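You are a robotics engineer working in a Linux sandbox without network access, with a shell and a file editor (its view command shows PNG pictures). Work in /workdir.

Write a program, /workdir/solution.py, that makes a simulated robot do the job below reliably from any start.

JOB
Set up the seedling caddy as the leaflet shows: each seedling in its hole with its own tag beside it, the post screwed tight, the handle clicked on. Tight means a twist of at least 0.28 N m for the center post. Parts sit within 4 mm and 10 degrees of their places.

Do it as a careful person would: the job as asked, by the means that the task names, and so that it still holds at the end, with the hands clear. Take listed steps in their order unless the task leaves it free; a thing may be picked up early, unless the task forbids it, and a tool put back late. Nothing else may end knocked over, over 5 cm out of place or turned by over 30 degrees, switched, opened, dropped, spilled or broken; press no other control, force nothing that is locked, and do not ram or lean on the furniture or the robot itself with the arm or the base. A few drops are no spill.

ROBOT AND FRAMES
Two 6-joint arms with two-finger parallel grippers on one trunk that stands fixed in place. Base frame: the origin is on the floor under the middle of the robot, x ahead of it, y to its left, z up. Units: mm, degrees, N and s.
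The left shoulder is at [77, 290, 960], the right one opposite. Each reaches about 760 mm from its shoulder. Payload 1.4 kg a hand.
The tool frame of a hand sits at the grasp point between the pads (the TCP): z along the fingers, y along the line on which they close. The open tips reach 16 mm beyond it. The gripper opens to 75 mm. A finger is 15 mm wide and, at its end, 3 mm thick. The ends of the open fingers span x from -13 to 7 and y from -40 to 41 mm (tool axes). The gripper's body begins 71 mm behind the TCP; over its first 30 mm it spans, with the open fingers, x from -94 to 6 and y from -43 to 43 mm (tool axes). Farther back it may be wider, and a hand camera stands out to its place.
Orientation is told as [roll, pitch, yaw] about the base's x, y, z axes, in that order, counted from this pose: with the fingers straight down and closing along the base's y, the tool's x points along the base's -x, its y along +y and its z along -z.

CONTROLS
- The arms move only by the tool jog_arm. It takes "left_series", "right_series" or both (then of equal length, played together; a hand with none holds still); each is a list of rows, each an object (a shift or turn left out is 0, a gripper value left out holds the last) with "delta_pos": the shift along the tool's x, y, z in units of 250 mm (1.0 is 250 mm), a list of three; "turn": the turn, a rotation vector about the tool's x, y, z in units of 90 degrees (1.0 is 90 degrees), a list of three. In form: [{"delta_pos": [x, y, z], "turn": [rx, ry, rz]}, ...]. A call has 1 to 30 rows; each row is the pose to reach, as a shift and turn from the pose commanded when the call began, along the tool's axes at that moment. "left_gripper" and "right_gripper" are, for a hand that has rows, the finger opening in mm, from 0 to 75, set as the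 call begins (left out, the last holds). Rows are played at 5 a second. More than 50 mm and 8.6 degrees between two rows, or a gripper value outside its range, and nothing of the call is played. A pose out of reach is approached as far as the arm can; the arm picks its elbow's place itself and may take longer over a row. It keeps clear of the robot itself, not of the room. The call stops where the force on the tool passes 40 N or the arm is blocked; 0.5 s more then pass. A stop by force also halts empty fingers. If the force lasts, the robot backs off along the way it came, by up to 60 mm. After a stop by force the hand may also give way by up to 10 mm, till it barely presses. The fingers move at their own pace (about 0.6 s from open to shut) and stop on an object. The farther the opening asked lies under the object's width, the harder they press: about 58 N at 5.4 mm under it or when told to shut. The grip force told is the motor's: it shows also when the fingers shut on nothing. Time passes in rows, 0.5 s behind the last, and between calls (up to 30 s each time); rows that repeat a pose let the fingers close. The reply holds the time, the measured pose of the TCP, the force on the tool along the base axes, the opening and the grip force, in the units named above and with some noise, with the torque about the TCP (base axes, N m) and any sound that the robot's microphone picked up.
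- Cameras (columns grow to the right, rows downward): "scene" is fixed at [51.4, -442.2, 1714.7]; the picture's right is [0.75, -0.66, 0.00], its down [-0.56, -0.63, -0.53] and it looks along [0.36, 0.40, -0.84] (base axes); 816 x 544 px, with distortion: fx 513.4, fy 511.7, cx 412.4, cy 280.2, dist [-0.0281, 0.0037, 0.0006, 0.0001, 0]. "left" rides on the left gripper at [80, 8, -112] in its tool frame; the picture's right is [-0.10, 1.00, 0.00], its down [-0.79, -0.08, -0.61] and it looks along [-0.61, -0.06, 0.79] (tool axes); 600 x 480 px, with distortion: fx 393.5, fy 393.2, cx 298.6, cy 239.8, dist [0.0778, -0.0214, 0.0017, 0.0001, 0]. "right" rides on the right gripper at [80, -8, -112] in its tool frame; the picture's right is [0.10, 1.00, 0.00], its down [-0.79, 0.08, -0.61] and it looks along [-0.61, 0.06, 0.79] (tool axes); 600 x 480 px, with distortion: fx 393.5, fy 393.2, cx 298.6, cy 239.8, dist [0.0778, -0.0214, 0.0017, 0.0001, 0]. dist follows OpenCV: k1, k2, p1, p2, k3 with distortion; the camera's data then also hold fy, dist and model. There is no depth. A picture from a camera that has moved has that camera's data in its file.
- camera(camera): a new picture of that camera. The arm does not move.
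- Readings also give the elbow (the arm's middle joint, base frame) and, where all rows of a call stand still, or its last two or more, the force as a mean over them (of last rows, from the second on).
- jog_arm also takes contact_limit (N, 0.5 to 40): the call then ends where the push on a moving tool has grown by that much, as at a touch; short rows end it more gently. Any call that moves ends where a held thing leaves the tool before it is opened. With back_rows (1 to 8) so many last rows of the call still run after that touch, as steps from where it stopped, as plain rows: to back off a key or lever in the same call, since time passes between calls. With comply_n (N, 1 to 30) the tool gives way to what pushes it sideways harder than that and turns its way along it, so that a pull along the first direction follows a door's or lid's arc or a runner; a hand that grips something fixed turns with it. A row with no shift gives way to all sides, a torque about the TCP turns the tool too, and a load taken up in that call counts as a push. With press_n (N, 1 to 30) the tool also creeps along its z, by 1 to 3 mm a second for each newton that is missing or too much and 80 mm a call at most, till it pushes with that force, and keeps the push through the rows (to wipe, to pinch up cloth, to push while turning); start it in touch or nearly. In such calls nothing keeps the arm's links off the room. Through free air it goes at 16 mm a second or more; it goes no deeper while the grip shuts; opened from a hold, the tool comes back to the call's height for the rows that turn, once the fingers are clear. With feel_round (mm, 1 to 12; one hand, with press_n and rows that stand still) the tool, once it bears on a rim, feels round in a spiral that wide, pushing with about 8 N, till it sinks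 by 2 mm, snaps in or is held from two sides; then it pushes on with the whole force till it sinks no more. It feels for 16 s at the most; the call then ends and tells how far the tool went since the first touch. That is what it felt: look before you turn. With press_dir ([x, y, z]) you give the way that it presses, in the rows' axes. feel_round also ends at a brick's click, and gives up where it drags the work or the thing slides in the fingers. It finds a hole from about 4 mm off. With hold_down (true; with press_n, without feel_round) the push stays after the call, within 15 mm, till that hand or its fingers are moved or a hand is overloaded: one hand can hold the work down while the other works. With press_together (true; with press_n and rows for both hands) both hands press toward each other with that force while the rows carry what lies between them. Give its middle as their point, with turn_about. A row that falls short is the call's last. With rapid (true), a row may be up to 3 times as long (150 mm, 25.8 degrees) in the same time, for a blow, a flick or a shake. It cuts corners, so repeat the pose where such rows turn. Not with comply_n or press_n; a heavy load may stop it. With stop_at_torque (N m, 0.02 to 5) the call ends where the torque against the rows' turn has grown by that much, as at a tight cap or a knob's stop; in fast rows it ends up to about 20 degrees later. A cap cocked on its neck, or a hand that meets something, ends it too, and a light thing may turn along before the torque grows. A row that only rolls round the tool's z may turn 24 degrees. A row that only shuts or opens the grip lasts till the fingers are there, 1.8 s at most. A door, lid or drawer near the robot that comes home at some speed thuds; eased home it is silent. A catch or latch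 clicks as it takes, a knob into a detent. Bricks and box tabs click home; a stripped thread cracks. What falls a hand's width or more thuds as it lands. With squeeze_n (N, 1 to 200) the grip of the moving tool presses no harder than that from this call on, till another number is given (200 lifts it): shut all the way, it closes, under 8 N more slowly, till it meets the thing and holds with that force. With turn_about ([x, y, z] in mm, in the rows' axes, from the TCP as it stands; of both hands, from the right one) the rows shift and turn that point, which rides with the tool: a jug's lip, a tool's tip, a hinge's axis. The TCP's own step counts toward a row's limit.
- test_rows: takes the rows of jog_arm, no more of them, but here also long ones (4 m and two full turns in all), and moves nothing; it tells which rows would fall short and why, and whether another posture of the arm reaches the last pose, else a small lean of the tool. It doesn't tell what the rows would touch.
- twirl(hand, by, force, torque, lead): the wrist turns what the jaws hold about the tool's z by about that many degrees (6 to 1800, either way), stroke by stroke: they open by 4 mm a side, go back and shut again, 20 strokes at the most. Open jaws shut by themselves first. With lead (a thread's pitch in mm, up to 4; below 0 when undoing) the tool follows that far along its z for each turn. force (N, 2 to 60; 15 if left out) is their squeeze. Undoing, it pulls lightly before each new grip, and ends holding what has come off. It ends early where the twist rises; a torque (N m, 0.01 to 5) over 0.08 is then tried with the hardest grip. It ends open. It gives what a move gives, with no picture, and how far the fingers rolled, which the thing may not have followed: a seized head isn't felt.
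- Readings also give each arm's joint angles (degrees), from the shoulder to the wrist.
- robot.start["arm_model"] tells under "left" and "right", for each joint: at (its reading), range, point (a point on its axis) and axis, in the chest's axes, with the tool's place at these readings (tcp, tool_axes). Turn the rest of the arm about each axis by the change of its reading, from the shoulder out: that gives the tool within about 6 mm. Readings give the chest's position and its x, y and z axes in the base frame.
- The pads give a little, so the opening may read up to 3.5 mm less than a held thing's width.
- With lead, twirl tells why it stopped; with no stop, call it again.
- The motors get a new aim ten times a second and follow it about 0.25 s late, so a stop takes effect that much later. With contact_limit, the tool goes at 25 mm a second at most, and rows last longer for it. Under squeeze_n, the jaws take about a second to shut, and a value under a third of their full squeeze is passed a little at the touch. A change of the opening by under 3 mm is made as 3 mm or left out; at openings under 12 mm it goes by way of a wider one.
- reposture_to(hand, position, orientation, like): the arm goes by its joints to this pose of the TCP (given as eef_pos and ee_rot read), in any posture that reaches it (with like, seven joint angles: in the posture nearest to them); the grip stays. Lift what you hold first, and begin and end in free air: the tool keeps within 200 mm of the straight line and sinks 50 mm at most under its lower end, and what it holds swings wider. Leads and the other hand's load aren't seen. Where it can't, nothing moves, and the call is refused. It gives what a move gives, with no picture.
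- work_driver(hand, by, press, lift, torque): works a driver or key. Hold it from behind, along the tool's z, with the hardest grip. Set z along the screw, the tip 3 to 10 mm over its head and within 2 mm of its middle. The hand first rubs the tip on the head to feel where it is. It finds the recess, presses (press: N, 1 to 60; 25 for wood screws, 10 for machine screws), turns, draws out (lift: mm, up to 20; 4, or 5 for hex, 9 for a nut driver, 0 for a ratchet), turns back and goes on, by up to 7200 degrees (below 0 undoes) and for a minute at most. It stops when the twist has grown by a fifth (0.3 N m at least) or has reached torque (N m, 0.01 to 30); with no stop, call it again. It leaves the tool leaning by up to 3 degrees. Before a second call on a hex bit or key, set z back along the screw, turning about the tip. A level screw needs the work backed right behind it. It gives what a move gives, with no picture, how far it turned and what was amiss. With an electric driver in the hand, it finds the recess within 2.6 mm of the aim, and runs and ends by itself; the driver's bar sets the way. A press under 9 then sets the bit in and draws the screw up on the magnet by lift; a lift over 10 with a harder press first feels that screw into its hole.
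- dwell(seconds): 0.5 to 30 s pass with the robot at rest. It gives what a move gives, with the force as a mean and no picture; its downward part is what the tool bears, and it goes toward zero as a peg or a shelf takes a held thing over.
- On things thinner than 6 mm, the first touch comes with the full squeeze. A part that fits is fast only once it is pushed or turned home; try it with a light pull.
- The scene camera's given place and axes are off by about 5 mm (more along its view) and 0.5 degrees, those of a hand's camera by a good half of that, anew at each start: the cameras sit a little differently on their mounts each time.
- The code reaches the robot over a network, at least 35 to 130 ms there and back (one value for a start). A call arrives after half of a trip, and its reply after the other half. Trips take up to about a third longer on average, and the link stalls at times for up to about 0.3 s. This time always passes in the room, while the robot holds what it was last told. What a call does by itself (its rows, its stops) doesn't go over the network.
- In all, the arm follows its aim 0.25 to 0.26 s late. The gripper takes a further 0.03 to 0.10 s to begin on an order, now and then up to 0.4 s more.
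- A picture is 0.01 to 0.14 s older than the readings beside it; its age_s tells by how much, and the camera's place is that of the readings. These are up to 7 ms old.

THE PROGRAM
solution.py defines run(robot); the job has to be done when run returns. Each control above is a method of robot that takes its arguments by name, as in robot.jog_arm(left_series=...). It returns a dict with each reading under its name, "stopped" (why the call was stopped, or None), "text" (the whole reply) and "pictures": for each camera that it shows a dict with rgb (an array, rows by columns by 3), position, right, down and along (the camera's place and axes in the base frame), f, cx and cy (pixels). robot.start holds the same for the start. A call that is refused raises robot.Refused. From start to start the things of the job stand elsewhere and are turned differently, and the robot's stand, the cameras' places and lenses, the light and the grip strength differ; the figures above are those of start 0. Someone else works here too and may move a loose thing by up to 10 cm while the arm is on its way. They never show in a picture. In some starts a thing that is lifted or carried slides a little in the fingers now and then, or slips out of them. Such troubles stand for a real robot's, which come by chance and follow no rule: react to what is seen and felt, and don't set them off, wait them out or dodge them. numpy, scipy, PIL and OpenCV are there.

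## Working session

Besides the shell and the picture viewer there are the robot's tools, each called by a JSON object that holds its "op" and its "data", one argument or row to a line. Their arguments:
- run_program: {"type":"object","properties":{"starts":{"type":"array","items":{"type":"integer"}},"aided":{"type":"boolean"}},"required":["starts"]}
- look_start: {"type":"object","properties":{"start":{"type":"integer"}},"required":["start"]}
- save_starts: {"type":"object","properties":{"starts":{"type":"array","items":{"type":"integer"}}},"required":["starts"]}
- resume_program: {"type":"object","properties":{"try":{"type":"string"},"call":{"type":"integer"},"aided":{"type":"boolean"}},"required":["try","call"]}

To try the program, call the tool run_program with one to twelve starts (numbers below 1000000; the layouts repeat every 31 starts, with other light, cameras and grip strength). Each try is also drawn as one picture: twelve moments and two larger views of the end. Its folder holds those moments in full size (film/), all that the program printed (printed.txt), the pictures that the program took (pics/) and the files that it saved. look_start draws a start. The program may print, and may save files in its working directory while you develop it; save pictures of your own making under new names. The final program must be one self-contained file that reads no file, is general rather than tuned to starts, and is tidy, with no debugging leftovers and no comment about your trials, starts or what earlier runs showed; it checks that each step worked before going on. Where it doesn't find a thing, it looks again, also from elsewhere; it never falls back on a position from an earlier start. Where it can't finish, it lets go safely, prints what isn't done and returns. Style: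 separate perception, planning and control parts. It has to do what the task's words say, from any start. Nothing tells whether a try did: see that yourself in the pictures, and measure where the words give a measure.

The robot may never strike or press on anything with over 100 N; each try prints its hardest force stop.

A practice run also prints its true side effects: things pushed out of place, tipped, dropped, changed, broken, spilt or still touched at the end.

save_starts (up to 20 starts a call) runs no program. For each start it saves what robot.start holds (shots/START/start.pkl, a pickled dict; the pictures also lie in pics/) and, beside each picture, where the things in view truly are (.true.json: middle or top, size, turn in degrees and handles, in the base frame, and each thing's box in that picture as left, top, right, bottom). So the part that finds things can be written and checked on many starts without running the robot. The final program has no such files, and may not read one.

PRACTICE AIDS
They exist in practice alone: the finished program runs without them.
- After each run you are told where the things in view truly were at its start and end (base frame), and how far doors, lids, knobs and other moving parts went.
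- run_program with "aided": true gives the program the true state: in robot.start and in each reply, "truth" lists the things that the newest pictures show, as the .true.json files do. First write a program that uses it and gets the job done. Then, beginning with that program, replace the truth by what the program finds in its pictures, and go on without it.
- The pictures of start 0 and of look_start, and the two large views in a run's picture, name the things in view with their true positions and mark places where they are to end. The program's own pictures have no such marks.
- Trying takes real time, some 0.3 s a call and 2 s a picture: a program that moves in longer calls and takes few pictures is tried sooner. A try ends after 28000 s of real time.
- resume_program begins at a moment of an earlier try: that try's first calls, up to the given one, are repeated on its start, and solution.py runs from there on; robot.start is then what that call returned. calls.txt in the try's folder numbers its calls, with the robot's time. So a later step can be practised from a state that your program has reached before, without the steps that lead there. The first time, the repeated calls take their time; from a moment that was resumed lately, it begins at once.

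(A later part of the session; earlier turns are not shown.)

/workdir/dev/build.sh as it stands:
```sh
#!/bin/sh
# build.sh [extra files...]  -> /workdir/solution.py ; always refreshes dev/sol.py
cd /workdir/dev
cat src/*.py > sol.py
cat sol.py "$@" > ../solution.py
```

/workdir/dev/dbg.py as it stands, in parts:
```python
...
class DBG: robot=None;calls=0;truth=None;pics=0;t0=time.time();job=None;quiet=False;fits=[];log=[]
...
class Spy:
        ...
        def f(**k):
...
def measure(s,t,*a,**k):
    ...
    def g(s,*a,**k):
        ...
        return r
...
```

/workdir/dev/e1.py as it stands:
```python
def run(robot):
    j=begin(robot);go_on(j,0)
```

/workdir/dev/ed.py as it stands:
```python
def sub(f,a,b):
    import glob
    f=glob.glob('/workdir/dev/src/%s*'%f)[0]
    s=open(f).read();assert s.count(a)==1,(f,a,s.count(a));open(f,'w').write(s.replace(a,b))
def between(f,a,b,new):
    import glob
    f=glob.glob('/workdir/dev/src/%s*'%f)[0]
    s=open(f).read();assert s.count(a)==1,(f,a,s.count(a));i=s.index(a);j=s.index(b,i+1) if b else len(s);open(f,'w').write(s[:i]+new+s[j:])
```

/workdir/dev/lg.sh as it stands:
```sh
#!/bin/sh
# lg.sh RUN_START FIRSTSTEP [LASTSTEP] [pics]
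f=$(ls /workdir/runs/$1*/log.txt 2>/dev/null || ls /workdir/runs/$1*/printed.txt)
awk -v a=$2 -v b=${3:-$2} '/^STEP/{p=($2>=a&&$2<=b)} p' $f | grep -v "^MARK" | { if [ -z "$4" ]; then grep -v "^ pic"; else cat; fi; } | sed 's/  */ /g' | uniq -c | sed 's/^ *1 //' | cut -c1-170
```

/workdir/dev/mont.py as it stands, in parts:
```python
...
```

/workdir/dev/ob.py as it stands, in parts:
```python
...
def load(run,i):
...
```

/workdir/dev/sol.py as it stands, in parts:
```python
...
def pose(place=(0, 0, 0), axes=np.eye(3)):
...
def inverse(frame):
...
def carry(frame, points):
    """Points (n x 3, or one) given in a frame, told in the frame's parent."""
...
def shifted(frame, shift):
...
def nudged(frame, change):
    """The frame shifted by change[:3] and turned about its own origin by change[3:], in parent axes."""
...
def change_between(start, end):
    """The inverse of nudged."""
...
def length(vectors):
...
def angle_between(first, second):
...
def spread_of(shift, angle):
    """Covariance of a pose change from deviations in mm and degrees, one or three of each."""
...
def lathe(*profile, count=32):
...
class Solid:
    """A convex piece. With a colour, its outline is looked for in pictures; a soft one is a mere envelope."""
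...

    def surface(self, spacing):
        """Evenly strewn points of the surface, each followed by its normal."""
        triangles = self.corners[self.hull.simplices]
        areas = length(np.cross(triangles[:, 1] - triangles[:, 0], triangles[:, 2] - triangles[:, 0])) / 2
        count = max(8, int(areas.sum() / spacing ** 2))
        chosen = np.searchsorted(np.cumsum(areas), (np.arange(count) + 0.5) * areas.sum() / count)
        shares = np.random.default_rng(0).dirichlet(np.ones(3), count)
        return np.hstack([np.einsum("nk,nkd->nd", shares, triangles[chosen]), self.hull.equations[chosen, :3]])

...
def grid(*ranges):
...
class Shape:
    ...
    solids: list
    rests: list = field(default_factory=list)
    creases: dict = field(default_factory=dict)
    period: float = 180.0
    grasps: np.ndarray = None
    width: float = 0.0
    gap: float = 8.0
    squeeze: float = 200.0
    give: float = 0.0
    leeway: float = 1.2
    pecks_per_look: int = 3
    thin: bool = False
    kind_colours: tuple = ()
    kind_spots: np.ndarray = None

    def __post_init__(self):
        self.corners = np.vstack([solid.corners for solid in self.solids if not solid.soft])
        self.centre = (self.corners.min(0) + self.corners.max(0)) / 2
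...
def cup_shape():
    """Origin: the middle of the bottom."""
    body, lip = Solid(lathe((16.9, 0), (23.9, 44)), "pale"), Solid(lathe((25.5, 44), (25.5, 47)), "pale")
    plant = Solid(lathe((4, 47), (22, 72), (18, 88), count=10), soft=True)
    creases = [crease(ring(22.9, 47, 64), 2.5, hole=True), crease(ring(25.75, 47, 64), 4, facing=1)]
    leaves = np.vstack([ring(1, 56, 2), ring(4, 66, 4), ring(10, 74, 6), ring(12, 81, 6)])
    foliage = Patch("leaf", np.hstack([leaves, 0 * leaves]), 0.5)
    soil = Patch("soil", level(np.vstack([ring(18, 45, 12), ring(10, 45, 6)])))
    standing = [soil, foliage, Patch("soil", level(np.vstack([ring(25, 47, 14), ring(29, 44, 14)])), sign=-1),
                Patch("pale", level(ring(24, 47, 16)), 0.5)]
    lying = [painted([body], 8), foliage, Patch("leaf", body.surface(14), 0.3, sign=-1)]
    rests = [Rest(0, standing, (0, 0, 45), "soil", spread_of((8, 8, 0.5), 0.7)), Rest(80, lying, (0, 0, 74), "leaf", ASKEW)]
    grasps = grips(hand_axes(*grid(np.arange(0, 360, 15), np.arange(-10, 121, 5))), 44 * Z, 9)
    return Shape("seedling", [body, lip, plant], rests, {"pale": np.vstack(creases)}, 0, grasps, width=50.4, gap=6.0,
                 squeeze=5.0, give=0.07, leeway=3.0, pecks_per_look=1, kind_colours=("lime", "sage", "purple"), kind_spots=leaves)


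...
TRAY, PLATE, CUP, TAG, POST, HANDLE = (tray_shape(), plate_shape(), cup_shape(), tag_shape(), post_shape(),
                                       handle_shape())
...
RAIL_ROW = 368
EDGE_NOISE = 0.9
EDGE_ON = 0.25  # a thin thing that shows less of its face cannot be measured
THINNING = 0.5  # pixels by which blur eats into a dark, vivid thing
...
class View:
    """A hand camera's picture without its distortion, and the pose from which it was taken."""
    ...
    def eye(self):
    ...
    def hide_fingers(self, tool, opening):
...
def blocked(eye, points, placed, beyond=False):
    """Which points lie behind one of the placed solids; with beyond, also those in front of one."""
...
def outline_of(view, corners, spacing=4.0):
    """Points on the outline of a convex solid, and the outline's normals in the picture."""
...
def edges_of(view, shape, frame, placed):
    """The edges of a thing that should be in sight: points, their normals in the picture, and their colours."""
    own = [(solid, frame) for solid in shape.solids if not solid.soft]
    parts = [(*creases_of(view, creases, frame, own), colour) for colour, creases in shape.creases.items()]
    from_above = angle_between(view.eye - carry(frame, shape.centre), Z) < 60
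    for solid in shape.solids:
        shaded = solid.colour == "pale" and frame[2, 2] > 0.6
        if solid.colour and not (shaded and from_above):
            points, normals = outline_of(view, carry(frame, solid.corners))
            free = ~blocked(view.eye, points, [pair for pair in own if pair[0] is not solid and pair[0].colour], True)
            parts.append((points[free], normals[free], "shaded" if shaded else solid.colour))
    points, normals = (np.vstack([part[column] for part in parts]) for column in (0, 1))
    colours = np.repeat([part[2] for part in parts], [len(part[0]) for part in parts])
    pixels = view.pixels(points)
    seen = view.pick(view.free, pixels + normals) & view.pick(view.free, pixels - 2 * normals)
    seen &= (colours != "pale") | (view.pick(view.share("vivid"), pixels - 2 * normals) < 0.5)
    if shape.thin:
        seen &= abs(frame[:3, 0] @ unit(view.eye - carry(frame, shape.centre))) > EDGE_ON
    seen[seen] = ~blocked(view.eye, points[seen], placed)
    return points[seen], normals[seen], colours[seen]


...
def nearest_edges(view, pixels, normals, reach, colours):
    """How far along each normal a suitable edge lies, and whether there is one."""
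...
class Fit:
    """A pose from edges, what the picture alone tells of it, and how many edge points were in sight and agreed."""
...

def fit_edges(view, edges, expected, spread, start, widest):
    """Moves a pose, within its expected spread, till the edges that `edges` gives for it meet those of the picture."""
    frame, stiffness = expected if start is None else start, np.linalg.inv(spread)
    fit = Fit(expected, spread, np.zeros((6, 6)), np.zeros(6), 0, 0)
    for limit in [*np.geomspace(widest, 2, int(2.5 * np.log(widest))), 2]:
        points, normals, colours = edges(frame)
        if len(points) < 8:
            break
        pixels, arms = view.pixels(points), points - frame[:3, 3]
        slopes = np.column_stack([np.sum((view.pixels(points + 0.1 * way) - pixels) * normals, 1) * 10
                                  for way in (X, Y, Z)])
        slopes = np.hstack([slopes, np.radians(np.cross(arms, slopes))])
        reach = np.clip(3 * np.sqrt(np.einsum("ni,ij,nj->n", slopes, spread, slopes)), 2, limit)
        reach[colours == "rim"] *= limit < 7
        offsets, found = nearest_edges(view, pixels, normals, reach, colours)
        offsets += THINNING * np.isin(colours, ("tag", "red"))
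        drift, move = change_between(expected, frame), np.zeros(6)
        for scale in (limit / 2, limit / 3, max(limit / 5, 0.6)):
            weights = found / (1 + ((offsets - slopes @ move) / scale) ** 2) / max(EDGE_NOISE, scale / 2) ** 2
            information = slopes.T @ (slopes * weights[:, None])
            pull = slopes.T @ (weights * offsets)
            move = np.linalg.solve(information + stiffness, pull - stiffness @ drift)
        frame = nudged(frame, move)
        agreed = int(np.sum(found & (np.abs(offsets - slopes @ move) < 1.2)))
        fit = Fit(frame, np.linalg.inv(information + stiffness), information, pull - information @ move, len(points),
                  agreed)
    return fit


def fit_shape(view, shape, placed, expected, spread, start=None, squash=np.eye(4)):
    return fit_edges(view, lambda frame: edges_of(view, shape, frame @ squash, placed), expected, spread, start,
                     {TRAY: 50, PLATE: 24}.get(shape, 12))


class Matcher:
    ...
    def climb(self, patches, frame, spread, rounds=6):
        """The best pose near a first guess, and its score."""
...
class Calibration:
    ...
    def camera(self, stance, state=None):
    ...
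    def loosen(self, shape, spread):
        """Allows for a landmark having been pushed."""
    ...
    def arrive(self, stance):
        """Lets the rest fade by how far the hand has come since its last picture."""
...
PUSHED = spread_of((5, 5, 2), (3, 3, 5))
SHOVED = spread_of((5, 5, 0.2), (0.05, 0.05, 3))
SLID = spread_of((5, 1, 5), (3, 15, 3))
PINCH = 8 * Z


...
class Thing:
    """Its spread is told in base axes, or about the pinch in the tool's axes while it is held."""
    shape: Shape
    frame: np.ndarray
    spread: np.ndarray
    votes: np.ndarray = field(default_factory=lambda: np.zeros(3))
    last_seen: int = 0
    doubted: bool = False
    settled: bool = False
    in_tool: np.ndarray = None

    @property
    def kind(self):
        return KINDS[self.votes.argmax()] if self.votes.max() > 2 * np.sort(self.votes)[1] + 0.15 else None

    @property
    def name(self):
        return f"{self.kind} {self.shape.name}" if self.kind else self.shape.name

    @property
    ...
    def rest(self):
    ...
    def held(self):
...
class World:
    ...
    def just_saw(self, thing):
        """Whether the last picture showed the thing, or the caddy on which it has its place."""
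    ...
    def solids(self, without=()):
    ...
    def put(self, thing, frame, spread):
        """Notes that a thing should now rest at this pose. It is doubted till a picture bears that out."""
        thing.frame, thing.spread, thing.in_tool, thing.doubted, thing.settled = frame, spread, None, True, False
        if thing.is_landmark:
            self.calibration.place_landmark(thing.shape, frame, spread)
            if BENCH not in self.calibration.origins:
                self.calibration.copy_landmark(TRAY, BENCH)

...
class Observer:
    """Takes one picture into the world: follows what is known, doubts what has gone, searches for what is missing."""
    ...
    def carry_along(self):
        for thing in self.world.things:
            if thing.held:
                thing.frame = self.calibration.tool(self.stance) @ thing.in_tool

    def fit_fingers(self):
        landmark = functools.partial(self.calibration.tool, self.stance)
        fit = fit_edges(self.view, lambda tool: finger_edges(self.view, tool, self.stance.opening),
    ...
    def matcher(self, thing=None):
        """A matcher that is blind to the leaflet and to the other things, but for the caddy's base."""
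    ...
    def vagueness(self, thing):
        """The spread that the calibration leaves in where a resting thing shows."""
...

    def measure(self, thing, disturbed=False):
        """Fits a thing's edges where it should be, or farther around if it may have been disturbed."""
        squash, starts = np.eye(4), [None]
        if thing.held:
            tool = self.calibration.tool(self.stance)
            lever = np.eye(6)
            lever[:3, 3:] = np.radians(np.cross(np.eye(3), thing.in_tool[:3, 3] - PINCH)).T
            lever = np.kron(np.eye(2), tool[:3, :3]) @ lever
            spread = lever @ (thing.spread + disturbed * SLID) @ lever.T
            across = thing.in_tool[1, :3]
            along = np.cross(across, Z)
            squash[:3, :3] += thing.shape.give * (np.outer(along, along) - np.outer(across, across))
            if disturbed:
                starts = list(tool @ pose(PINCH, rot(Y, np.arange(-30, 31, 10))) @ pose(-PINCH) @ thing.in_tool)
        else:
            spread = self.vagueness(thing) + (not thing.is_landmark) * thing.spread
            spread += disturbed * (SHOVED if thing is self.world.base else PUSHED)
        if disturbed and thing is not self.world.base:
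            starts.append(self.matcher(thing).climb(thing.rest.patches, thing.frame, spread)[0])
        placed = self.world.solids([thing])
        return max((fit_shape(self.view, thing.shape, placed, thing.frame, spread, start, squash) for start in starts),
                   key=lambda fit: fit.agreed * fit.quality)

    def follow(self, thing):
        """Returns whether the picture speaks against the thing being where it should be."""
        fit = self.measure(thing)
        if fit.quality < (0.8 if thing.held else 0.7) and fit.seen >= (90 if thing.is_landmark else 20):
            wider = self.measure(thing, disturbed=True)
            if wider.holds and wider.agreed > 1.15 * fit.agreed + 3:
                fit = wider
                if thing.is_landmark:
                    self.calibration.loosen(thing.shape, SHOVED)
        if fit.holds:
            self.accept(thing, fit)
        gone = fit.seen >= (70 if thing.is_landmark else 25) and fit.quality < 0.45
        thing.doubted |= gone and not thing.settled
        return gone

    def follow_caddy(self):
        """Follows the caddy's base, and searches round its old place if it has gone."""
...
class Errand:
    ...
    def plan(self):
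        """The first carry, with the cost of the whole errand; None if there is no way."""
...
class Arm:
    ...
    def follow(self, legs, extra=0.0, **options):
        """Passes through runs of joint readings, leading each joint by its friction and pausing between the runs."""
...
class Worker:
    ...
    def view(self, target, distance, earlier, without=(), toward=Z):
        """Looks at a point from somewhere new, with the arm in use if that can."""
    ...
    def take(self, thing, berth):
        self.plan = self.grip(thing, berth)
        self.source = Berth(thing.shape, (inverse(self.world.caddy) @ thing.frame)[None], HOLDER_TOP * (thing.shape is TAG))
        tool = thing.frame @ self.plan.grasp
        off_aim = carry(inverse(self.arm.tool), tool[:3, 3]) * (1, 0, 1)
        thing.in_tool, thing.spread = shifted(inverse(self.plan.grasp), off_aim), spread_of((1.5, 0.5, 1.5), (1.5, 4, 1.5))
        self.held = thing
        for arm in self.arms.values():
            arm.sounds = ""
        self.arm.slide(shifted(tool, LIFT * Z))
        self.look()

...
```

View /workdir/v/m.png

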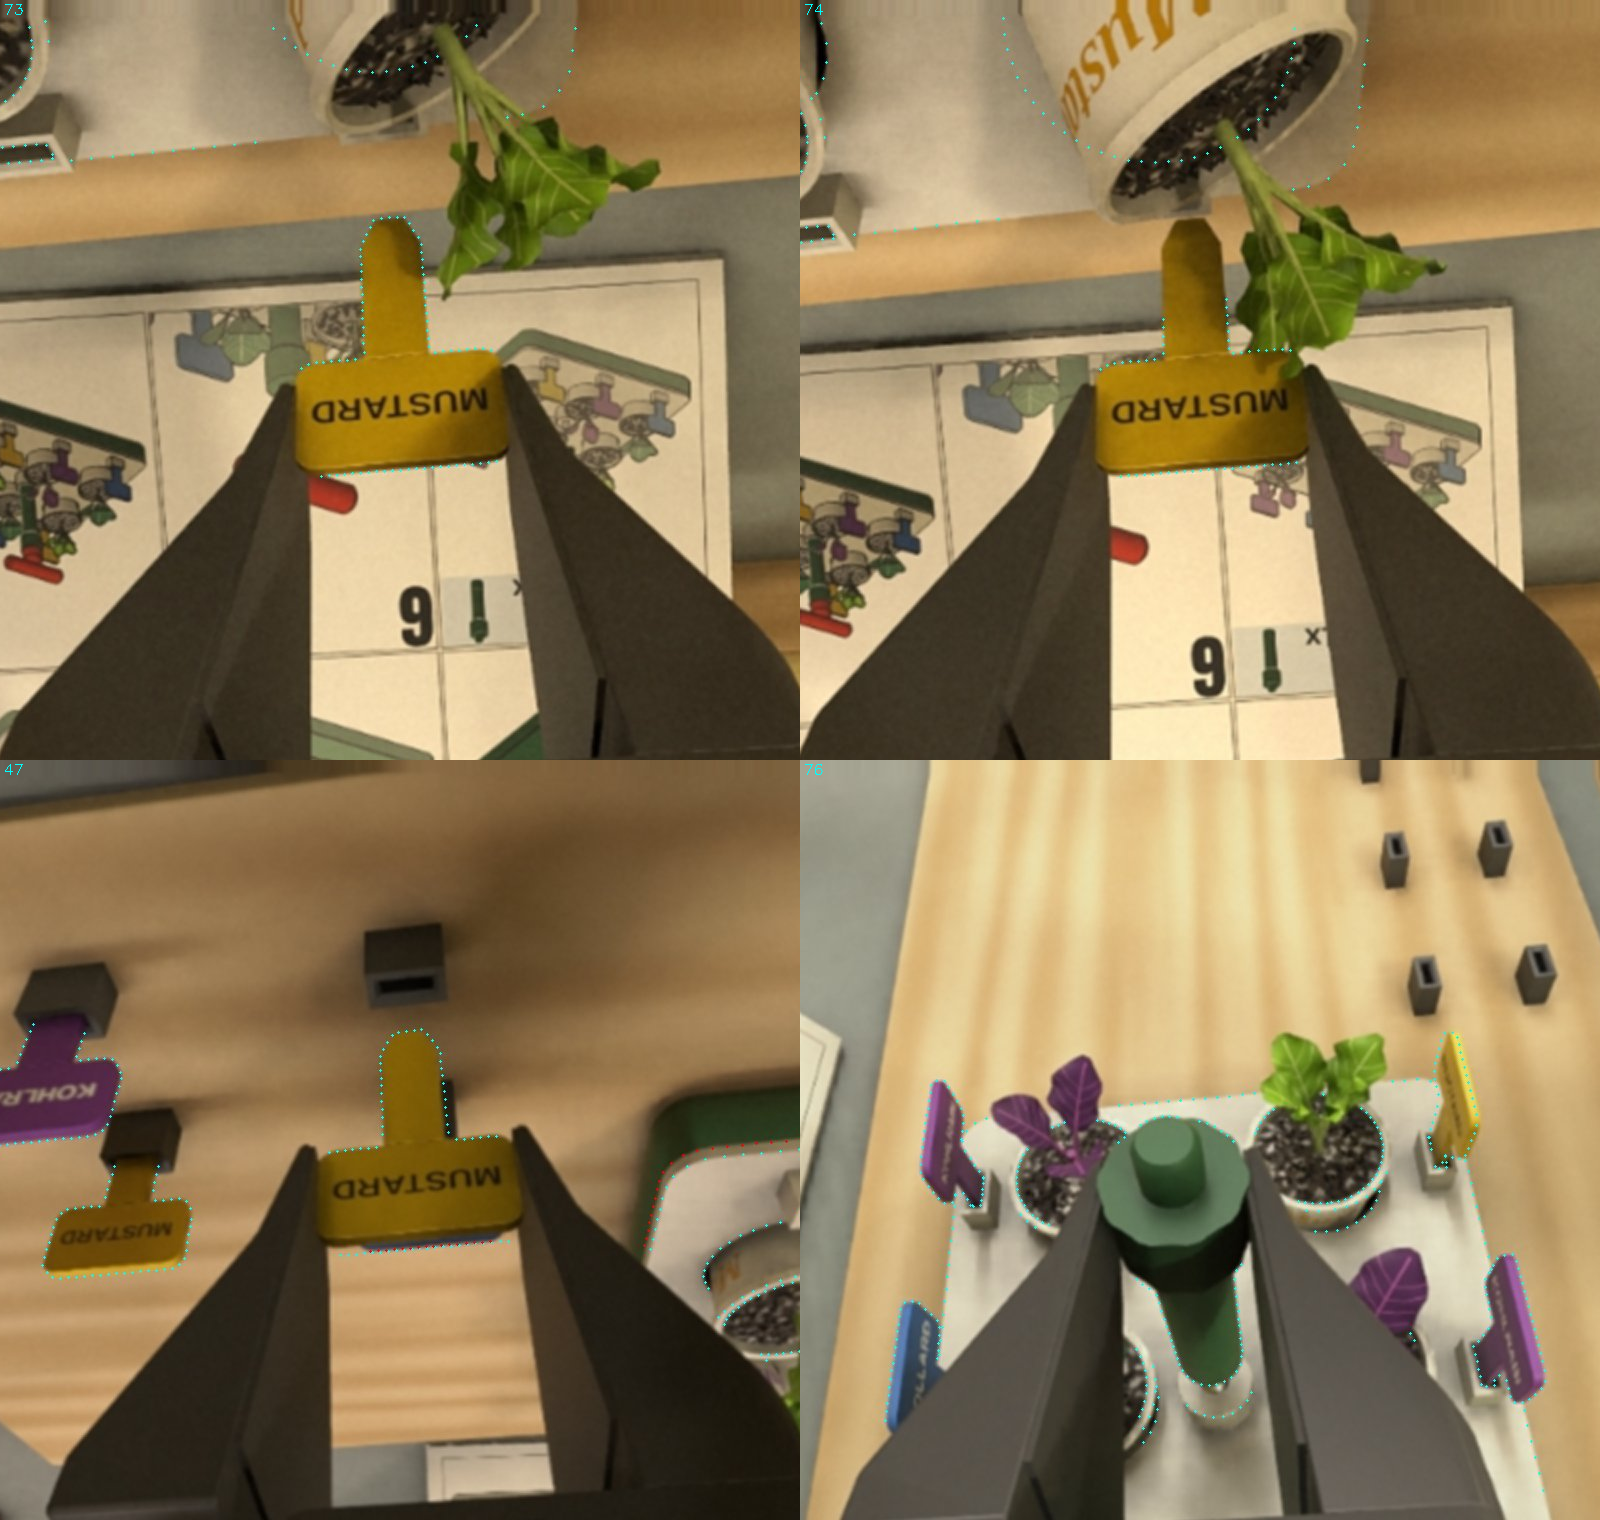

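```bash
cd /workdir/dev; ./lg.sh 030_start63 3 3 pics | head -30; python3 - <<'E'
from ob import *
prev=None
for k in range(22,76):
    w,pic,st=load('030_start63',k)
    s=[(x['centre'],x['tilt']) for x in DBG.truth if 'seedling' in x['name'] and x['centre'][1]>120]
    if s and s!=prev: print(k,s)
    prev=s or prev
E
```

```text
STEP 3 set a mustard seedling t=133 real 127
 pic 21 c66 R 0.1s 16 SeSeSe | pl:11/18 
PLAN t=145 mustard seedling R cost 4.0 tilt 50>50 az 23>45 [43. 80. 4.] 
 before mustard seedling seen [ 85.02 -273.82 -0.36] yaw 7.6 tilt 0.5 true [ 85. -275. 45.] yaw -88.0 tilt 0 err [ 0.43 1.14 -1.36]
 pic 22 c74 R 0.3s 16 SeSeSe | pl:14/14 se:31/35 
 width 44.3 3.3 [ 1.33 -1.33 -1.59 1.94 -0.82 -1.4 ]
 held mustard seedling seen [ 79.55 -277.18 29.62] yaw 7.2 tilt 2.0 true [ 79. -277. 73.] yaw -88.0 tilt 2 err [0.05 1.32 0.59]
 pic 23 c76 R 0.4s 16 PlSe | pl:64/75 se:80/101 se:80/100 
 peck [0. 0.] [ 1.16 0.31 -4.11] [-5.3, -5.5, 1.9]
 pic 24 c82 R 0.1s 16 PlSe | pl:74/90 se:81/101 
 peck [-2.39 -0.74] [ 3.23 4.8 -5.78] [7.4, 7.3, 0.4]
 down [ 9.55 8.99 12.85] [1.1, 2.3, 1.1]
 pic 25 c89 R 0.2s 16 Pl | pl:65/81 se:32/135 se:33/124 DOUBT mustard seedling
 after mustard seedling UNSEEN [41.98 79.95 3.98] yaw 30.2 tilt 0.0 true [54. 92. 56.] yaw -63.0 tilt 40 err [-12.02 -12.04 -8.02]
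 pic 26 c92 R 0.7s 16 PlPo | pl:262/290 se:33/108 se:55/109 DOUBT mustard seedling
 pic 27 c94 R 0.8s 16 PlPoHa | pl:230/244 se:17/76 se:24/77 DOUBT mustard seedling
 pic 28 c96 R 1.2s 16 PlPo | pl:242/257 se:23/76 se:26/76 DOUBT mustard seedling
 pic 29 c98 R 0.6s 16 PlSeSeSeSeSe | pl:81/82 DOUBT mustard seedling
 pic 30 c100 R 0.3s 16 SeSe | DOUBT mustard seedling
 pic 31 c102 R 0.1s 16 Se | DOUBT mustard seedling
 pic 32 c104 R 0.3s 16 SeSeSeSeSeTa | se:21/31 se:21/31 DOUBT mustard seedling
 pic 33 c106 R 0.6s 16 PlSeSeSe | pl:264/270 DOUBT mustard seedling
 pic 34 c108 R 0.6s 16 PlSeSeSeSeSe | pl:133/137 DOUBT mustard seedling
 pic 35 c110 R 0.3s 16 SeSeSeSe | DOUBT mustard seedling
 pic 36 c112 R 0.5s 16 PlPoSeSeSeSeSeTa | pl:108/126 DOUBT mustard seedling
 pic 37 c114 R 0.5s 16 PlSeSeSeSeTaTaTa | pl:79/80 DOUBT mustard seedling
 pic 38 c116 R 0.2s 16 SeSeSe | DOUBT mustard seedling
 pic 39 c118 R 0.1s 16 SeSe | DOUBT mustard seedling
 pic 40 c120 R 0.3s 16 SeSeSeSe | pl:12/13 DOUBT mustard seedling
 pic 41 c122 R 0.1s 16 Se | DOUBT mustard seedling
23 [([553.0, 158.0, 839.0], 2)]
24 [([549.0, 154.0, 831.0], 10)]
25 [([568.0, 172.0, 806.0], 40)]
53 [([568.0, 171.0, 806.0], 40)]
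61 [([467.0, 157.0, 846.0], 1), ([568.0, 171.0, 806.0], 40)]
62 [([471.0, 160.0, 799.0], 3), ([568.0, 172.0, 806.0], 40)]
66 [([471.0, 161.0, 799.0], 2), ([568.0, 172.0, 806.0], 40)]
70 [([471.0, 161.0, 798.0], 2), ([568.0, 172.0, 806.0], 40)]
72 [([471.0, 161.0, 798.0], 1), ([568.0, 172.0, 806.0], 40)]
74 [([470.0, 161.0, 798.0], 0), ([568.0, 172.0, 806.0], 40)]
75 [([470.0, 161.0, 798.0], 0), ([568.0, 172.0, 807.0], 38)]
```

```bash
cd /workdir/dev; ./lg.sh 030_start76 15 15 pics | head -40;  ./lg.sh 030_start83 15 15 pics | head -8; ./lg.sh 030_start72 0 1 pics | head -50
```

```text
STEP 15 screw the post tight t=713 real 931
 pic 80 c359 L 0.2s 16 PoHa | 
 pic 81 c361 L 0.3s 16 PoHa | 
PLAN t=724 post L cost 5.0 tilt 20>28 az 128>150 [-43.91 275.46 9.53] STOPOVER
 before post seen [-140.51 178.78 16.65] yaw -138.7 tilt 99.7 true [-191. 191. 10.] yaw 167.0 tilt 99 err [-0.32 -0.06 -2.24]
 pic 82 c368 L 0.7s 16 Ha | po:30/94 po:32/94 DOUBT post
 width 26.0 60.4 [-0.52 0. 1.1 0. 0. 0. ]
 held post UNSEEN [-139.25 177.18 50.74] yaw -140.2 tilt 100.3 true [-189. 190. 43.] yaw 162.0 tilt 100 err [-0.91 -0.48 -1.76]
 pic 83 c370 L 0.6s 16 Ha | po:51/96 po:51/93 DOUBT post
 down [-0.3 -2.73 -1.96] [1.7, 0.2, 0.6]
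 pic 84 c376 L 0.1s 16 Po | 
 after post seen [-42.08 271.55 8.07] yaw -39.1 tilt 87.1 true [-88. 299. 12.] yaw 51.0 tilt 86 err [-0.02 -1.17 -1.23]
 pic 85 c378 L 0.5s 16 PoSeTaTaHa | se:10/17 se:11/17 
PLAN t=756 post L cost 1.5 tilt 41>45 az -29>59 [ 0. 0. 53.5] 
 before post seen [-40.72 271.74 7.22] yaw -35.1 tilt 85.8 true [-88. 299. 12.] yaw 51.0 tilt 86 err [ 1.35 -1.11 -0.87]
 pic 86 c384 L 0.3s 16 PoSeSeTaTa | po:28/35 se:18/29 se:20/30 se:7/16 
 width 26.0 60.0 [ 6.25 0.47 7. -0.12 6.09 -0.32]
 held post seen [-40.24 268.96 32.2 ] yaw -29.0 tilt 79.7 true [-90. 297. 46.] yaw 51.0 tilt 86 err [ 4.32 -2.46 -4.33]
 pic 87 c386 L 0.4s 16 PlPoSeSeSeSeSeTaTaTaTaTaSe | pl:124/142 po:28/34 
 peck [0. 0.] [ 0.5 -0.81 -8.43] [-0.8, -0.8, 1.3]
 down [-1.57 -0.71 -6.9 ] [2.1, -2.4, 1.2]
 pic 88 c396 L 0.9s 16 PlSeSeSeSeSeTaTaTaTaTaSe | pl:138/162 po:5/54 po:13/65 ta:12/19 DOUBT post
 after post UNSEEN [-1.27 -0.18 53.56] yaw -120.0 tilt 0.1 true [-7. 23. 60.] yaw 139.0 tilt 92 err [ 5.65 -23.13 46.56]
 pic 89 c399 L 0.6s 16 PlSeSeSeSeSeTaTaTaTaTaSe | pl:92/101 po:6/78 po:8/70 DOUBT post
 pic 90 c401 L 0.7s 16 PlSeSeSeSeSeTaTaTaTaTaSePo | pl:145/159 po:0/62 po:0/62 
 pic 91 c404 L 0.2s 16 PlSeSeSeSeSeTaTaTaTaTaSePo | pl:65/77 
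 pic 92 c406 L 0.3s 16 PlSeSeSeSeSeTaTaTaTaTaSePo | pl:79/88 
PLAN t=817 post L cost 4.9 tilt 8>8 az 0>120 [ 57.12 254.86 9.33] STOPOVER
 before post seen [-38.96 -17.97 56.48] yaw 142.2 tilt 89.9 true [-7. 23. 60.] yaw 139.0 tilt 92 err [ 1.24 0.35 -3.43]
 pic 93 c411 L 0.2s 16 PlSeSeSeSeSeTaTaTaTaTaSePo | pl:59/65 po:97/111 
 width 26.0 60.2 [-2.34 0.52 -4.37 -0.05 2.53 0.44]
 held post seen [-39.98 -18. 94.17] yaw 118.3 tilt 92.4 true [-7. 22. 93.] yaw 139.0 tilt 93 err [ 0.72 0.84 -1.07]
 pic 94 c413 L 0.1s 16 HaPo | po:99/112 
 down [ 0.61 -1.09 -2. ] [3.1, 0.6, 2.2]
 pic 95 c419 L 0.1s 16 HaPo | 
 after post seen [ 52. 250.73 6.02] yaw -52.2 tilt 87.7 true [ 26. 294. 12.] yaw -148.0 tilt 87 err [-1.76 1.83 -3.83]
 pic 96 c422 L 0.2s 16 SeTaPo | po:39/57 se:9/13 
PLAN t=849 post L cost 1.5 tilt 41>45 az -59>60 [ 0. 0. 53.5] 
 before post seen [ 54.32 248.19 8.84] yaw -46.6 tilt 86.2 true [ 26. 294. 12.] yaw -148.0 tilt 87 err [ 0.54 -0.82 0.38]
 pic 97 c427 L 0.4s 16 SePo | po:20/30 po:34/36 
STEP 15 screw the post tight t=576 real 752
      8 Trouble: there is no way to bring the post to its place
FAILED screw the post tight
 kohlrabi seedling seen [-41.49 0.68 3.88] yaw -30.4 tilt 0.5 true [-42. 2. 48.] yaw -117.0 tilt 0 err [ 0.88 -1.26 -0.12]
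 plate seen [-0.42 -0.67 30.02] yaw -0.4 tilt 0.0 true [ 0. 1. 33.] yaw -90.0 tilt 0 err [-0.43 -1.67 0.52]
 handle UNSEEN [-201.85 308.82 15.91] yaw 8.8 tilt 103.6 true [-184. 310. 11.] yaw 95.0 tilt 104 err [0.06 0.17 0.57]
 collard seedling seen [-42.97 80.25 3.96] yaw -15.3 tilt 0.4 true [-44. 81. 48.] yaw -120.0 tilt 0 err [ 1.32 -0.72 -0.04]
 mustard seedling seen [-42.77 -79.43 3.83] yaw -0.7 tilt 0.2 true [-44. -78. 49.] yaw -173.0 tilt 0 err [ 1.34 -1.53 -1.17]
STEP 0 find the parts t=0 real 0
 pic 1 c6 R 0.2s 1 Tr | 
 pic 2 c8 R 4.5s 2 TrPo | tr:140/199 
 pic 3 c10 R 0.9s 3 TrSe | tr:50/154 tr:144/155 
 pic 4 c12 R 1.1s 5 TrSePlSe | tr:184/194 
 pic 5 c14 R 0.2s 5 TrPl | tr:140/143 pl:311/377 
 pic 6 c16 R 2.2s 8 TrSeSeSeSe | tr:63/65 
 pic 7 c18 R 2.0s 8 SeSeSe | 
 pic 8 c20 R 2.4s 14 TrSeSeSeSeSeTaTaTaTaTa | tr:92/107 
 pic 9 c22 R 0.8s 15 TrSeSeSeSeSeTaTaTaTaTaTa | tr:72/73 
 pic 10 c25 L 0.1s 15 Tr | tr:143/148 
 pic 11 c27 L 0.1s 15 Tr | tr:142/146 
 pic 12 c29 L 0.4s 15 TrSeSeSeSe | tr:175/182 
 pic 13 c31 L 0.2s 15 TrSeSeSeSe | tr:128/138 ta:11/19 
 pic 14 c33 L 0.1s 15 TrPl | tr:50/51 pl:341/342 
 pic 15 c35 L 0.4s 16 TrPlHa | tr:60/60 pl:290/291 po:24/42 po:23/42 
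 post UNSEEN [-148.75 213.98 -4.19] yaw 11.7 tilt 2.5 true [-145. 210. 53.] yaw -90.0 tilt 0 err [-5.4 2.39 -4.24]
 kohlrabi seedling UNSEEN [ -63.37 -180.5 0.82] yaw -14.3 tilt 0.4 true [ -55. -180. 44.] yaw -167.0 tilt 0 err [-8.62 -0.61 0.81]
 plate seen [ 36.64 382.1 6.72] yaw 89.8 tilt 4.1 true [ 42. 384. 11.] yaw -180.0 tilt 4 err [-5.38 -1.65 -0.79]
 collard seedling UNSEEN [ 77.94 -191.01 1.81] yaw 2.1 tilt 1.2 true [ 85. -191. 44.] yaw -100.0 tilt 0 err [-7.95 0.21 1.8 ]
 kohlrabi seedling UNSEEN [ 86.96 -381.58 1.52] yaw -7.7 tilt 1.0 true [ 95. -379. 44.] yaw 32.0 tilt 0 err [-8.75 -2.33 1.51]
 mustard seedling UNSEEN [ 77.33 -275.25 2.04] yaw -13.7 tilt 0.7 true [ 85. -275. 45.] yaw -88.0 tilt 0 err [-8.18 -0.23 1.03]
 mustard seedling UNSEEN [ -40.2 -361.78 1.52] yaw -10.3 tilt 1.2 true [ -33. -358. 45.] yaw -158.0 tilt 0 err [-7.8 -3.05 0.51]
 collard seedling UNSEEN [ -62.34 -275.07 0.97] yaw -5.7 tilt 1.2 true [ -54. -275. 44.] yaw -82.0 tilt 0 err [-9.09 0.46 0.96]
 collard tag UNSEEN [-114. -363.23 0.83] yaw -1.1 tilt 0.9 true [-105. -360. 28.] yaw -90.0 tilt 0 err [-8.75 -2.85 0.82]
 kohlrabi tag UNSEEN [-164.95 -362.31 1.09] yaw -0.5 tilt 0.5 true [-155. -360. 28.] yaw -90.0 tilt 0 err [-9.87 -2.1 1.09]
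 kohlrabi tag UNSEEN [-164.9 -276.61 1.01] yaw -0.5 tilt 1.0 true [-155. -275. 28.] yaw -90.0 tilt 0 err [-9.86 -1.15 1.01]
 mustard tag UNSEEN [-164.83 -191.97 0.88] yaw -0.8 tilt 2.0 true [-155. -190. 28.] yaw -90.0 tilt 0 err [-9.78 -1.01 0.86]
 mustard tag UNSEEN [-109.45 -276.9 -0.15] yaw 179.8 tilt 6.5 true [-105. -275. 28.] yaw -90.0 tilt 0 err [-7.61 -1.51 -0.34]
 collard tag UNSEEN [-114.52 -190.71 0.44] yaw -0.3 tilt 1.1 true [-105. -190. 28.] yaw -90.0 tilt 0 err [-9.03 -0.51 0.44]
 handle seen [-164.11 304.49 14.12] yaw -139.6 tilt 102.0 true [-174. 296. 11.] yaw -62.0 tilt 104 err [-6.07 0.01 -0.71]
STEP 1 lay the plate on the tray t=73 real 66
 pic 16 c37 L 0.1s 16 TrSe | tr:115/125 
 pic 17 c40 L 0.1s 16 Pl | pl:250/253 
PLAN t=84 plate L cost 0.0 tilt 4>0 az -85>-17 [ 0. 0. 30.] 
 before plate seen [ 36.61 382.12 6.74] yaw 89.8 tilt 4.1 true [ 42. 384. 11.] yaw -180.0 tilt 4 err [-5.4 -1.63 -0.77]
 pic 18 c48 L 0.1s 16 Pl | pl:175/185 
 width 23.2 57.0 [ 0.67 0.04 -0.24 -0.18 -0.14 0.05]
 held plate seen [ 34.68 380.68 36.82] yaw 89.8 tilt 4.3 true [ 41. 383. 40.] yaw -180.0 tilt 4 err [-6.31 -2.06 0.31]
 pic 19 c50 L 0.1s 16 PlSe | pl:176/185 
 peck [0. 0.] [ -1. -0.65 -10.18] [0.1, 0.3, -0.7]
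 down [ 0.05 -0.59 -0.06] [-0.2, -0.4, 1.1]
 pic 20 c60 L 0.2s 16 PlSe | tr:0/13 pl:253/260 
 after plate seen [-7.46 -0.78 31.59] yaw -0.2 tilt 0.2 true [ 1. 0. 33.] yaw 90.0 tilt 0 err [-8.47 -0.77 2.09]
```

```bash
cd /workdir/dev; cp -r src src_v3; cat > t29.py <<'E'
# replay all held sequences with the current code; error of tip and centre vs truth (bench frame)
from ob import *
import sys,os,pickle
np.set_printoptions(precision=1)
res={}
for d in sorted(glob.glob('/workdir/runs/030_*')):
    if d.endswith('72'): continue
    n=len(glob.glob(d+'/obs_*'));state=None;board=None
    for k in range(1,min(n,110)+1):
        w,pic,st=load(d.split('/')[-1],k);T=DBG.truth or []
        b=[x for x in T if 'board' in x['name']]
        if b: board=np.array(b[0]['centre'],float)
        h=[t for t in w.things if t.held]
        if not h: state=None;continue
        t=h[0]
        if state is None: first=t.in_tool.copy();t.gripped=first;cnt=0
        else: t.in_tool,t.gripped=state
        cnt+=1
        if cnt>4: continue
        v=View(pic);o=Observer(w,v,st);w.pictures+=1
        w.calibration.arrive(st);v.frame=w.calibration.camera(st);o.carry_along();v.hide_fingers(w.calibration.tool(st),st.opening);o.follow_caddy()
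        DBG.fits=[];o.follow(t);f=DBG.fits[0][1]
        state=t.in_tool,t.gripped
        c={CUP:44*Z,PLATE:3.5*Z}.get(t.shape,t.shape.centre);org=np.array([board[0]+20,board[1],750])
        tool=w.calibration.tool(st);m=carry(inverse(w.bench)@t.frame,c);p=carry(inverse(w.bench)@tool@first,c)
        C=[x for x in T if t.shape.name in x['name']]
        if not C: continue
        x=min(C,key=lambda x:length(x['centre']-org-m));e=m-(x['centre']-org);ep=p-(x['centre']-org)
        tl=lambda F:abs(angle_between(F[:3,2],Z)-x['tilt']) if t.shape is not POST else 0
        res.setdefault(t.shape.name,[]).append((length(e),length(ep),tl(t.frame),tl(tool@first),f.quality,w.just_saw(t)))
        if length(e)>4 or tl(t.frame)>5: print(d[-2:],k,t.name,e,'prior',ep,'tilt %.0f/%s'%(t.tilt,x['tilt']),[(g.agreed,g.seen) for _,g in DBG.fits])
for n,r in res.items():
    r=np.array(r,float);print(n,len(r),'rms err %.2f prior %.2f tilt %.2f prior %.2f'%tuple(np.sqrt((r[:,:4]**2).mean(0))),'median %.2f %.2f'%tuple(np.median(r[:,:2],0)),'q %.2f seen %.2f'%tuple(r[:,4:].mean(0)))
E
./build.sh dbg.py e1.py; time python3 t29.py | sed 's/  */ /g' | tail -5
python3 - <<'E'
from ed import *
sub('20','    give: float = 0.0\n','    yields: bool = False\n')
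sub('20','squeeze=5.0, give=0.07,','squeeze=5.0, yields=True,')
sub('20','plant = Solid(lathe((4, 47), (22, 72), (18, 88), count=10), soft=True)','plant = Solid(lathe((4, 47), (22, 72), (18, 88), count=10), "leaf", soft=True)')
sub('40','''        if solid.colour and not (shaded and from_above):
            points, normals = outline_of(view, carry(frame, solid.corners))
            free = ~blocked(view.eye, points, [pair for pair in own if pair[0] is not solid and pair[0].colour], True)
''','''        if solid.colour and not solid.soft and not (shaded and from_above):
            points, normals = outline_of(view, carry(frame, solid.corners))
            alike = [pair for pair in own + placed if pair[0] is not solid and solid.blends_with(pair[0])]
            free = ~blocked(view.eye, points, alike, beyond=True)
''')
sub('20','''    def surface(self, spacing):''','''    def blends_with(self, other):
        """Whether an outline is lost in front of another solid."""
        return other.colour == self.colour or other.colour == "leaf" and self.colour in ("tag", "green")

    def surface(self, spacing):''')
between('40','def fit_edges','def fit_shape','''def fit_edges(view, edges, expected, spread, start, widest):
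    """Moves a pose, within its expected spread, till the edges that `edges` gives for it meet those of the picture."""
    frame, stiffness = expected if start is None else start, np.linalg.inv(spread)
    fit = Fit(expected, spread, np.zeros((6, 6)), np.zeros(6), 0, 0)
    for limit in [*np.geomspace(widest, 2, int(2.5 * np.log(widest))), 2]:
        points, normals, colours = edges(frame)
        if len(points) < 8:
            break
        pixels, arms = view.pixels(points), points - frame[:3, 3]
        slopes = np.column_stack([np.sum((view.pixels(points + 0.1 * way) - pixels) * normals, 1) * 10
                                  for way in (X, Y, Z)])
        slopes = np.hstack([slopes, np.radians(np.cross(arms, slopes))])
        reach = np.clip(3 * np.sqrt(np.einsum("ni,ij,nj->n", slopes, spread, slopes)), 2, limit)
        reach[colours == "rim"] *= limit < 7
        offsets, found = nearest_edges(view, pixels, normals, reach, colours)
        offsets += THINNING * np.isin(colours, ("tag", "red"))
        drift, move, gaps = change_between(expected, frame), np.zeros(6), offsets
        for scale in (limit / 2, limit / 3, max(limit / 5, 0.6)):
            weights = found / (1 + (gaps / scale) ** 2) / max(EDGE_NOISE, scale / 2) ** 2
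            # All edges may lie a little too far in or out together, which must not be taken for nearness.
            shares = weights / (weights.sum() + COMMON_NOISE ** -2)
            weighted = (slopes - shares @ slopes) * weights[:, None]
            information, pull = weighted.T @ slopes, weighted.T @ offsets
            move = np.linalg.solve(information + stiffness, pull - stiffness @ drift)
            gaps = offsets - slopes @ move
            gaps -= np.clip(shares @ gaps, -COMMON_NOISE, COMMON_NOISE)
        frame = nudged(frame, move)
        fit = Fit(frame, np.linalg.inv(information + stiffness), information, pull - information @ move, len(points),
                  int(np.sum(found & (np.abs(gaps) < 1.2))))
    return fit


''')
sub('40','EDGE_NOISE = 0.9\n','EDGE_NOISE, COMMON_NOISE = 0.9, 0.7\n')
sub('47','SLID = spread_of((5, 1, 5), (3, 15, 3))\n','GRIPPED = spread_of((1.3, 0.5, 1.3), (1.5, 2.5, 1.5))\nSLIDE, PIVOT = 7.0, 15.0\n')
sub('47','''    """Its spread is told in base axes, or about the pinch in the tool's axes while it is held."""
''','''    """While it is held, in_tool is its pose in the hand, and gripped that pose as the grip or a slide left it."""
''')
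sub('47','    in_tool: np.ndarray = None\n','    in_tool: np.ndarray = None\n    gripped: np.ndarray = None\n')
between('47','    def measure(self','    def follow(self','''    def measure(self, thing, disturbed=False):
        """Fits a thing's edges where it should be, or farther around if it may have been disturbed."""
        if thing.held:
            return self.measure_held(thing, disturbed)
        spread, starts = self.vagueness(thing) + (not thing.is_landmark) * thing.spread, [None]
        spread += disturbed * (SHOVED if thing is self.world.base else PUSHED)
        if disturbed and thing is not self.world.base:
            starts.append(self.matcher(thing).climb(thing.rest.patches, thing.frame, spread)[0])
        return self.best_fit(thing, thing.frame, spread, starts)

    def measure_held(self, thing, disturbed):
        """A held thing can slide up or down and pivot between the pads, and a cup is squeezed oval."""
        tool, gripped, shape = self.calibration.tool(self.stance), thing.gripped, thing.shape
        spread, starts, squash = GRIPPED.copy(), [None], np.eye(4)
        if disturbed:
            ways = np.array([[*tool[2, :3] * (SLIDE, 0, SLIDE), 0, 0, 0], [0, 0, 0, 0, PIVOT, 0]])
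            spread += ways.T @ ways
            starts = [tool @ nudged(pose(PINCH), steps @ ways) @ pose(-PINCH) @ gripped
                      for steps in np.column_stack(grid([-1, 0], np.linspace(-2, 2, 7)))]
        if shape.yields:
            across, along = gripped[1, :3], np.cross(gripped[1, :3], Z)
            dent = 1 - (self.stance.opening + PAD_GIVE) / shape.width
            squash[:3, :3] += dent * (np.outer(along, along) / 4 - np.outer(across, across))
        lever = np.eye(6)
        lever[:3, 3:] = np.radians(np.cross(np.eye(3), gripped[:3, 3] - PINCH)).T
        lever = np.kron(np.eye(2), tool[:3, :3]) @ lever
        return self.best_fit(thing, tool @ gripped, lever @ spread @ lever.T, starts, squash)

    def best_fit(self, thing, expected, spread, starts, squash=np.eye(4)):
        placed = self.world.solids([thing])
        return max((fit_shape(self.view, thing.shape, placed, expected, spread, start, squash) for start in starts),
                   key=lambda fit: fit.agreed * fit.quality)

''')
sub('47','PINCH = 8 * Z\n','PINCH, PAD_GIVE = 8 * Z, 1.5\n')
sub('47','''                if thing.is_landmark:
                    self.calibration.loosen(thing.shape, SHOVED)
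''','''                if thing.held:
                    thing.gripped = inverse(self.calibration.tool(self.stance)) @ fit.frame
                elif thing.is_landmark:
                    self.calibration.loosen(thing.shape, SHOVED)
''')
sub('60','''        thing.in_tool, thing.spread = shifted(inverse(self.plan.grasp), off_aim), spread_of((1.5, 0.5, 1.5), (1.5, 4, 1.5))
''','''        thing.in_tool = thing.gripped = shifted(inverse(self.plan.grasp), off_aim)
''')
E
./build.sh dbg.py e1.py; time python3 t29.py | sed 's/  */ /g'
```

```text
plate 23 rms err 1.22 prior 2.25 tilt 0.38 prior 0.58 median 1.10 1.46 q 0.91 seen 1.00
seedling 147 rms err 4.56 prior 2.16 tilt 1.94 prior 1.85 median 2.98 1.54 q 0.78 seen 0.98
tag 112 rms err 2.27 prior 1.40 tilt 1.12 prior 1.16 median 1.12 1.15 q 0.92 seen 1.00
post 20 rms err 4.82 prior 2.76 tilt 0.00 prior 0.00 median 2.23 2.65 q 0.78 seen 0.90
handle 6 rms err 1.19 prior 2.23 tilt 1.11 prior 0.59 median 1.01 2.20 q 0.70 seen 0.67
63 24 mustard seedling [-1. -0.8 1. ] prior [-0.4 -0.5 -2. ] tilt 5/10 [(85, 101)]
64 34 collard seedling [ 3.3 -2.4 -0.1] prior [ 2.7 -2. -1.6] tilt 1/1 [(122, 133)]
76 86 post [ 3.4 -2.3 -2.8] prior [ 3.4 -2.2 0. ] tilt 82/86 [(23, 36), (29, 36)]
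76 97 post [ 0. -3.6 -3.2] prior [ 0.7 -3.1 1.2] tilt 81/87 [(30, 37)]
76 98 post [ 2.2 4. -3.8] prior [-0. -0.6 0.1] tilt 11/19 [(24, 35), (33, 33)]
80 35 kohlrabi seedling [0.9 0.5 0.9] prior [ 1.9 1. -0.9] tilt 5/10 [(92, 98)]
80 50 kohlrabi seedling [ 1. -0.4 -3. ] prior [0.8 0.3 1.3] tilt 7/1 [(33, 42), (47, 53)]
80 51 kohlrabi seedling [ 2.1 -0.5 -4.3] prior [ 1. -0.3 0.4] tilt 5/1 [(49, 54)]
83 31 kohlrabi seedling [ 1.4 -1. -3.7] prior [ 0.2 -0.3 0.4] tilt 3/2 [(31, 49), (40, 56)]
83 34 collard seedling [ 1.9 4.7 -5. ] prior [1.2 2.2 0.5] tilt 5/1 [(40, 52), (50, 57)]
83 35 collard seedling [ 3.5 5.1 -5.8] prior [1.3 2.3 0.4] tilt 3/1 [(54, 56)]
83 38 kohlrabi seedling [ 1.4 0.6 -4.7] prior [-0.5 0.6 -0.1] tilt 6/1 [(35, 45), (48, 50)]
83 39 kohlrabi seedling [ 1.9 0.1 -5.2] prior [ 0.3 0.7 -0. ] tilt 3/1 [(38, 49), (40, 51)]
84 32 kohlrabi seedling [1.5 0.9 4. ] prior [1.4 0.7 2. ] tilt 0/1 [(36, 48), (37, 48)]
84 44 mustard seedling [ 2.1 -0.4 3.5] prior [ 2.3 -0.3 0.6] tilt 2/1 [(35, 39)]
84 45 mustard seedling [ 2.3 0.2 -4.2] prior [ 2.3 0.2 -1.1] tilt 8/1 [(31, 39), (39, 45)]
86 25 mustard seedling [ 5.7 1.1 -1.8] prior [ 2.4 0.6 -1.6] tilt 3/2 [(108, 145), (110, 146)]
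86 41 kohlrabi seedling [ 8.9 -1.2 -1.3] prior [8. 0.3 0.3] tilt 81/81 [(60, 96), (58, 90)]
86 42 kohlrabi seedling [10.6 0.2 4.3] prior [9.5 1.7 5.8] tilt 81/81 [(56, 96), (57, 94)]
86 45 kohlrabi seedling [ 5.9 -0.5 -4.5] prior [ 4.8 -2.2 0.1] tilt 84/80 [(68, 88), (83, 90)]
92 39 kohlrabi seedling [ 4.3 2. -3.8] prior [2.4 0.4 0.2] tilt 5/1 [(34, 48), (47, 53)]
92 40 kohlrabi seedling [ 5.3 3.4 -4.2] prior [2.1 1. 0.2] tilt 1/6 [(48, 54)]
plate 23 rms err 1.23 prior 2.26 tilt 0.37 prior 0.57 median 1.14 1.46 q 0.91 seen 1.00
seedling 147 rms err 2.84 prior 2.16 tilt 1.67 prior 1.85 median 1.91 1.53 q 0.79 seen 0.98
tag 112 rms err 1.29 prior 1.39 tilt 1.04 prior 1.16 median 1.05 1.14 q 0.94 seen 1.00
post 20 rms err 2.83 prior 2.77 tilt 0.00 prior 0.00 median 2.06 2.65 q 0.76 seen 0.90
handle 6 rms err 1.28 prior 2.22 tilt 1.00 prior 0.59 median 1.09 2.20 q 0.70 seen 0.67
real	1m5.056s
user	1m3.871s
sys	0m2.464s

real	1m18.159s
user	1m17.275s
sys	0m2.912s
```

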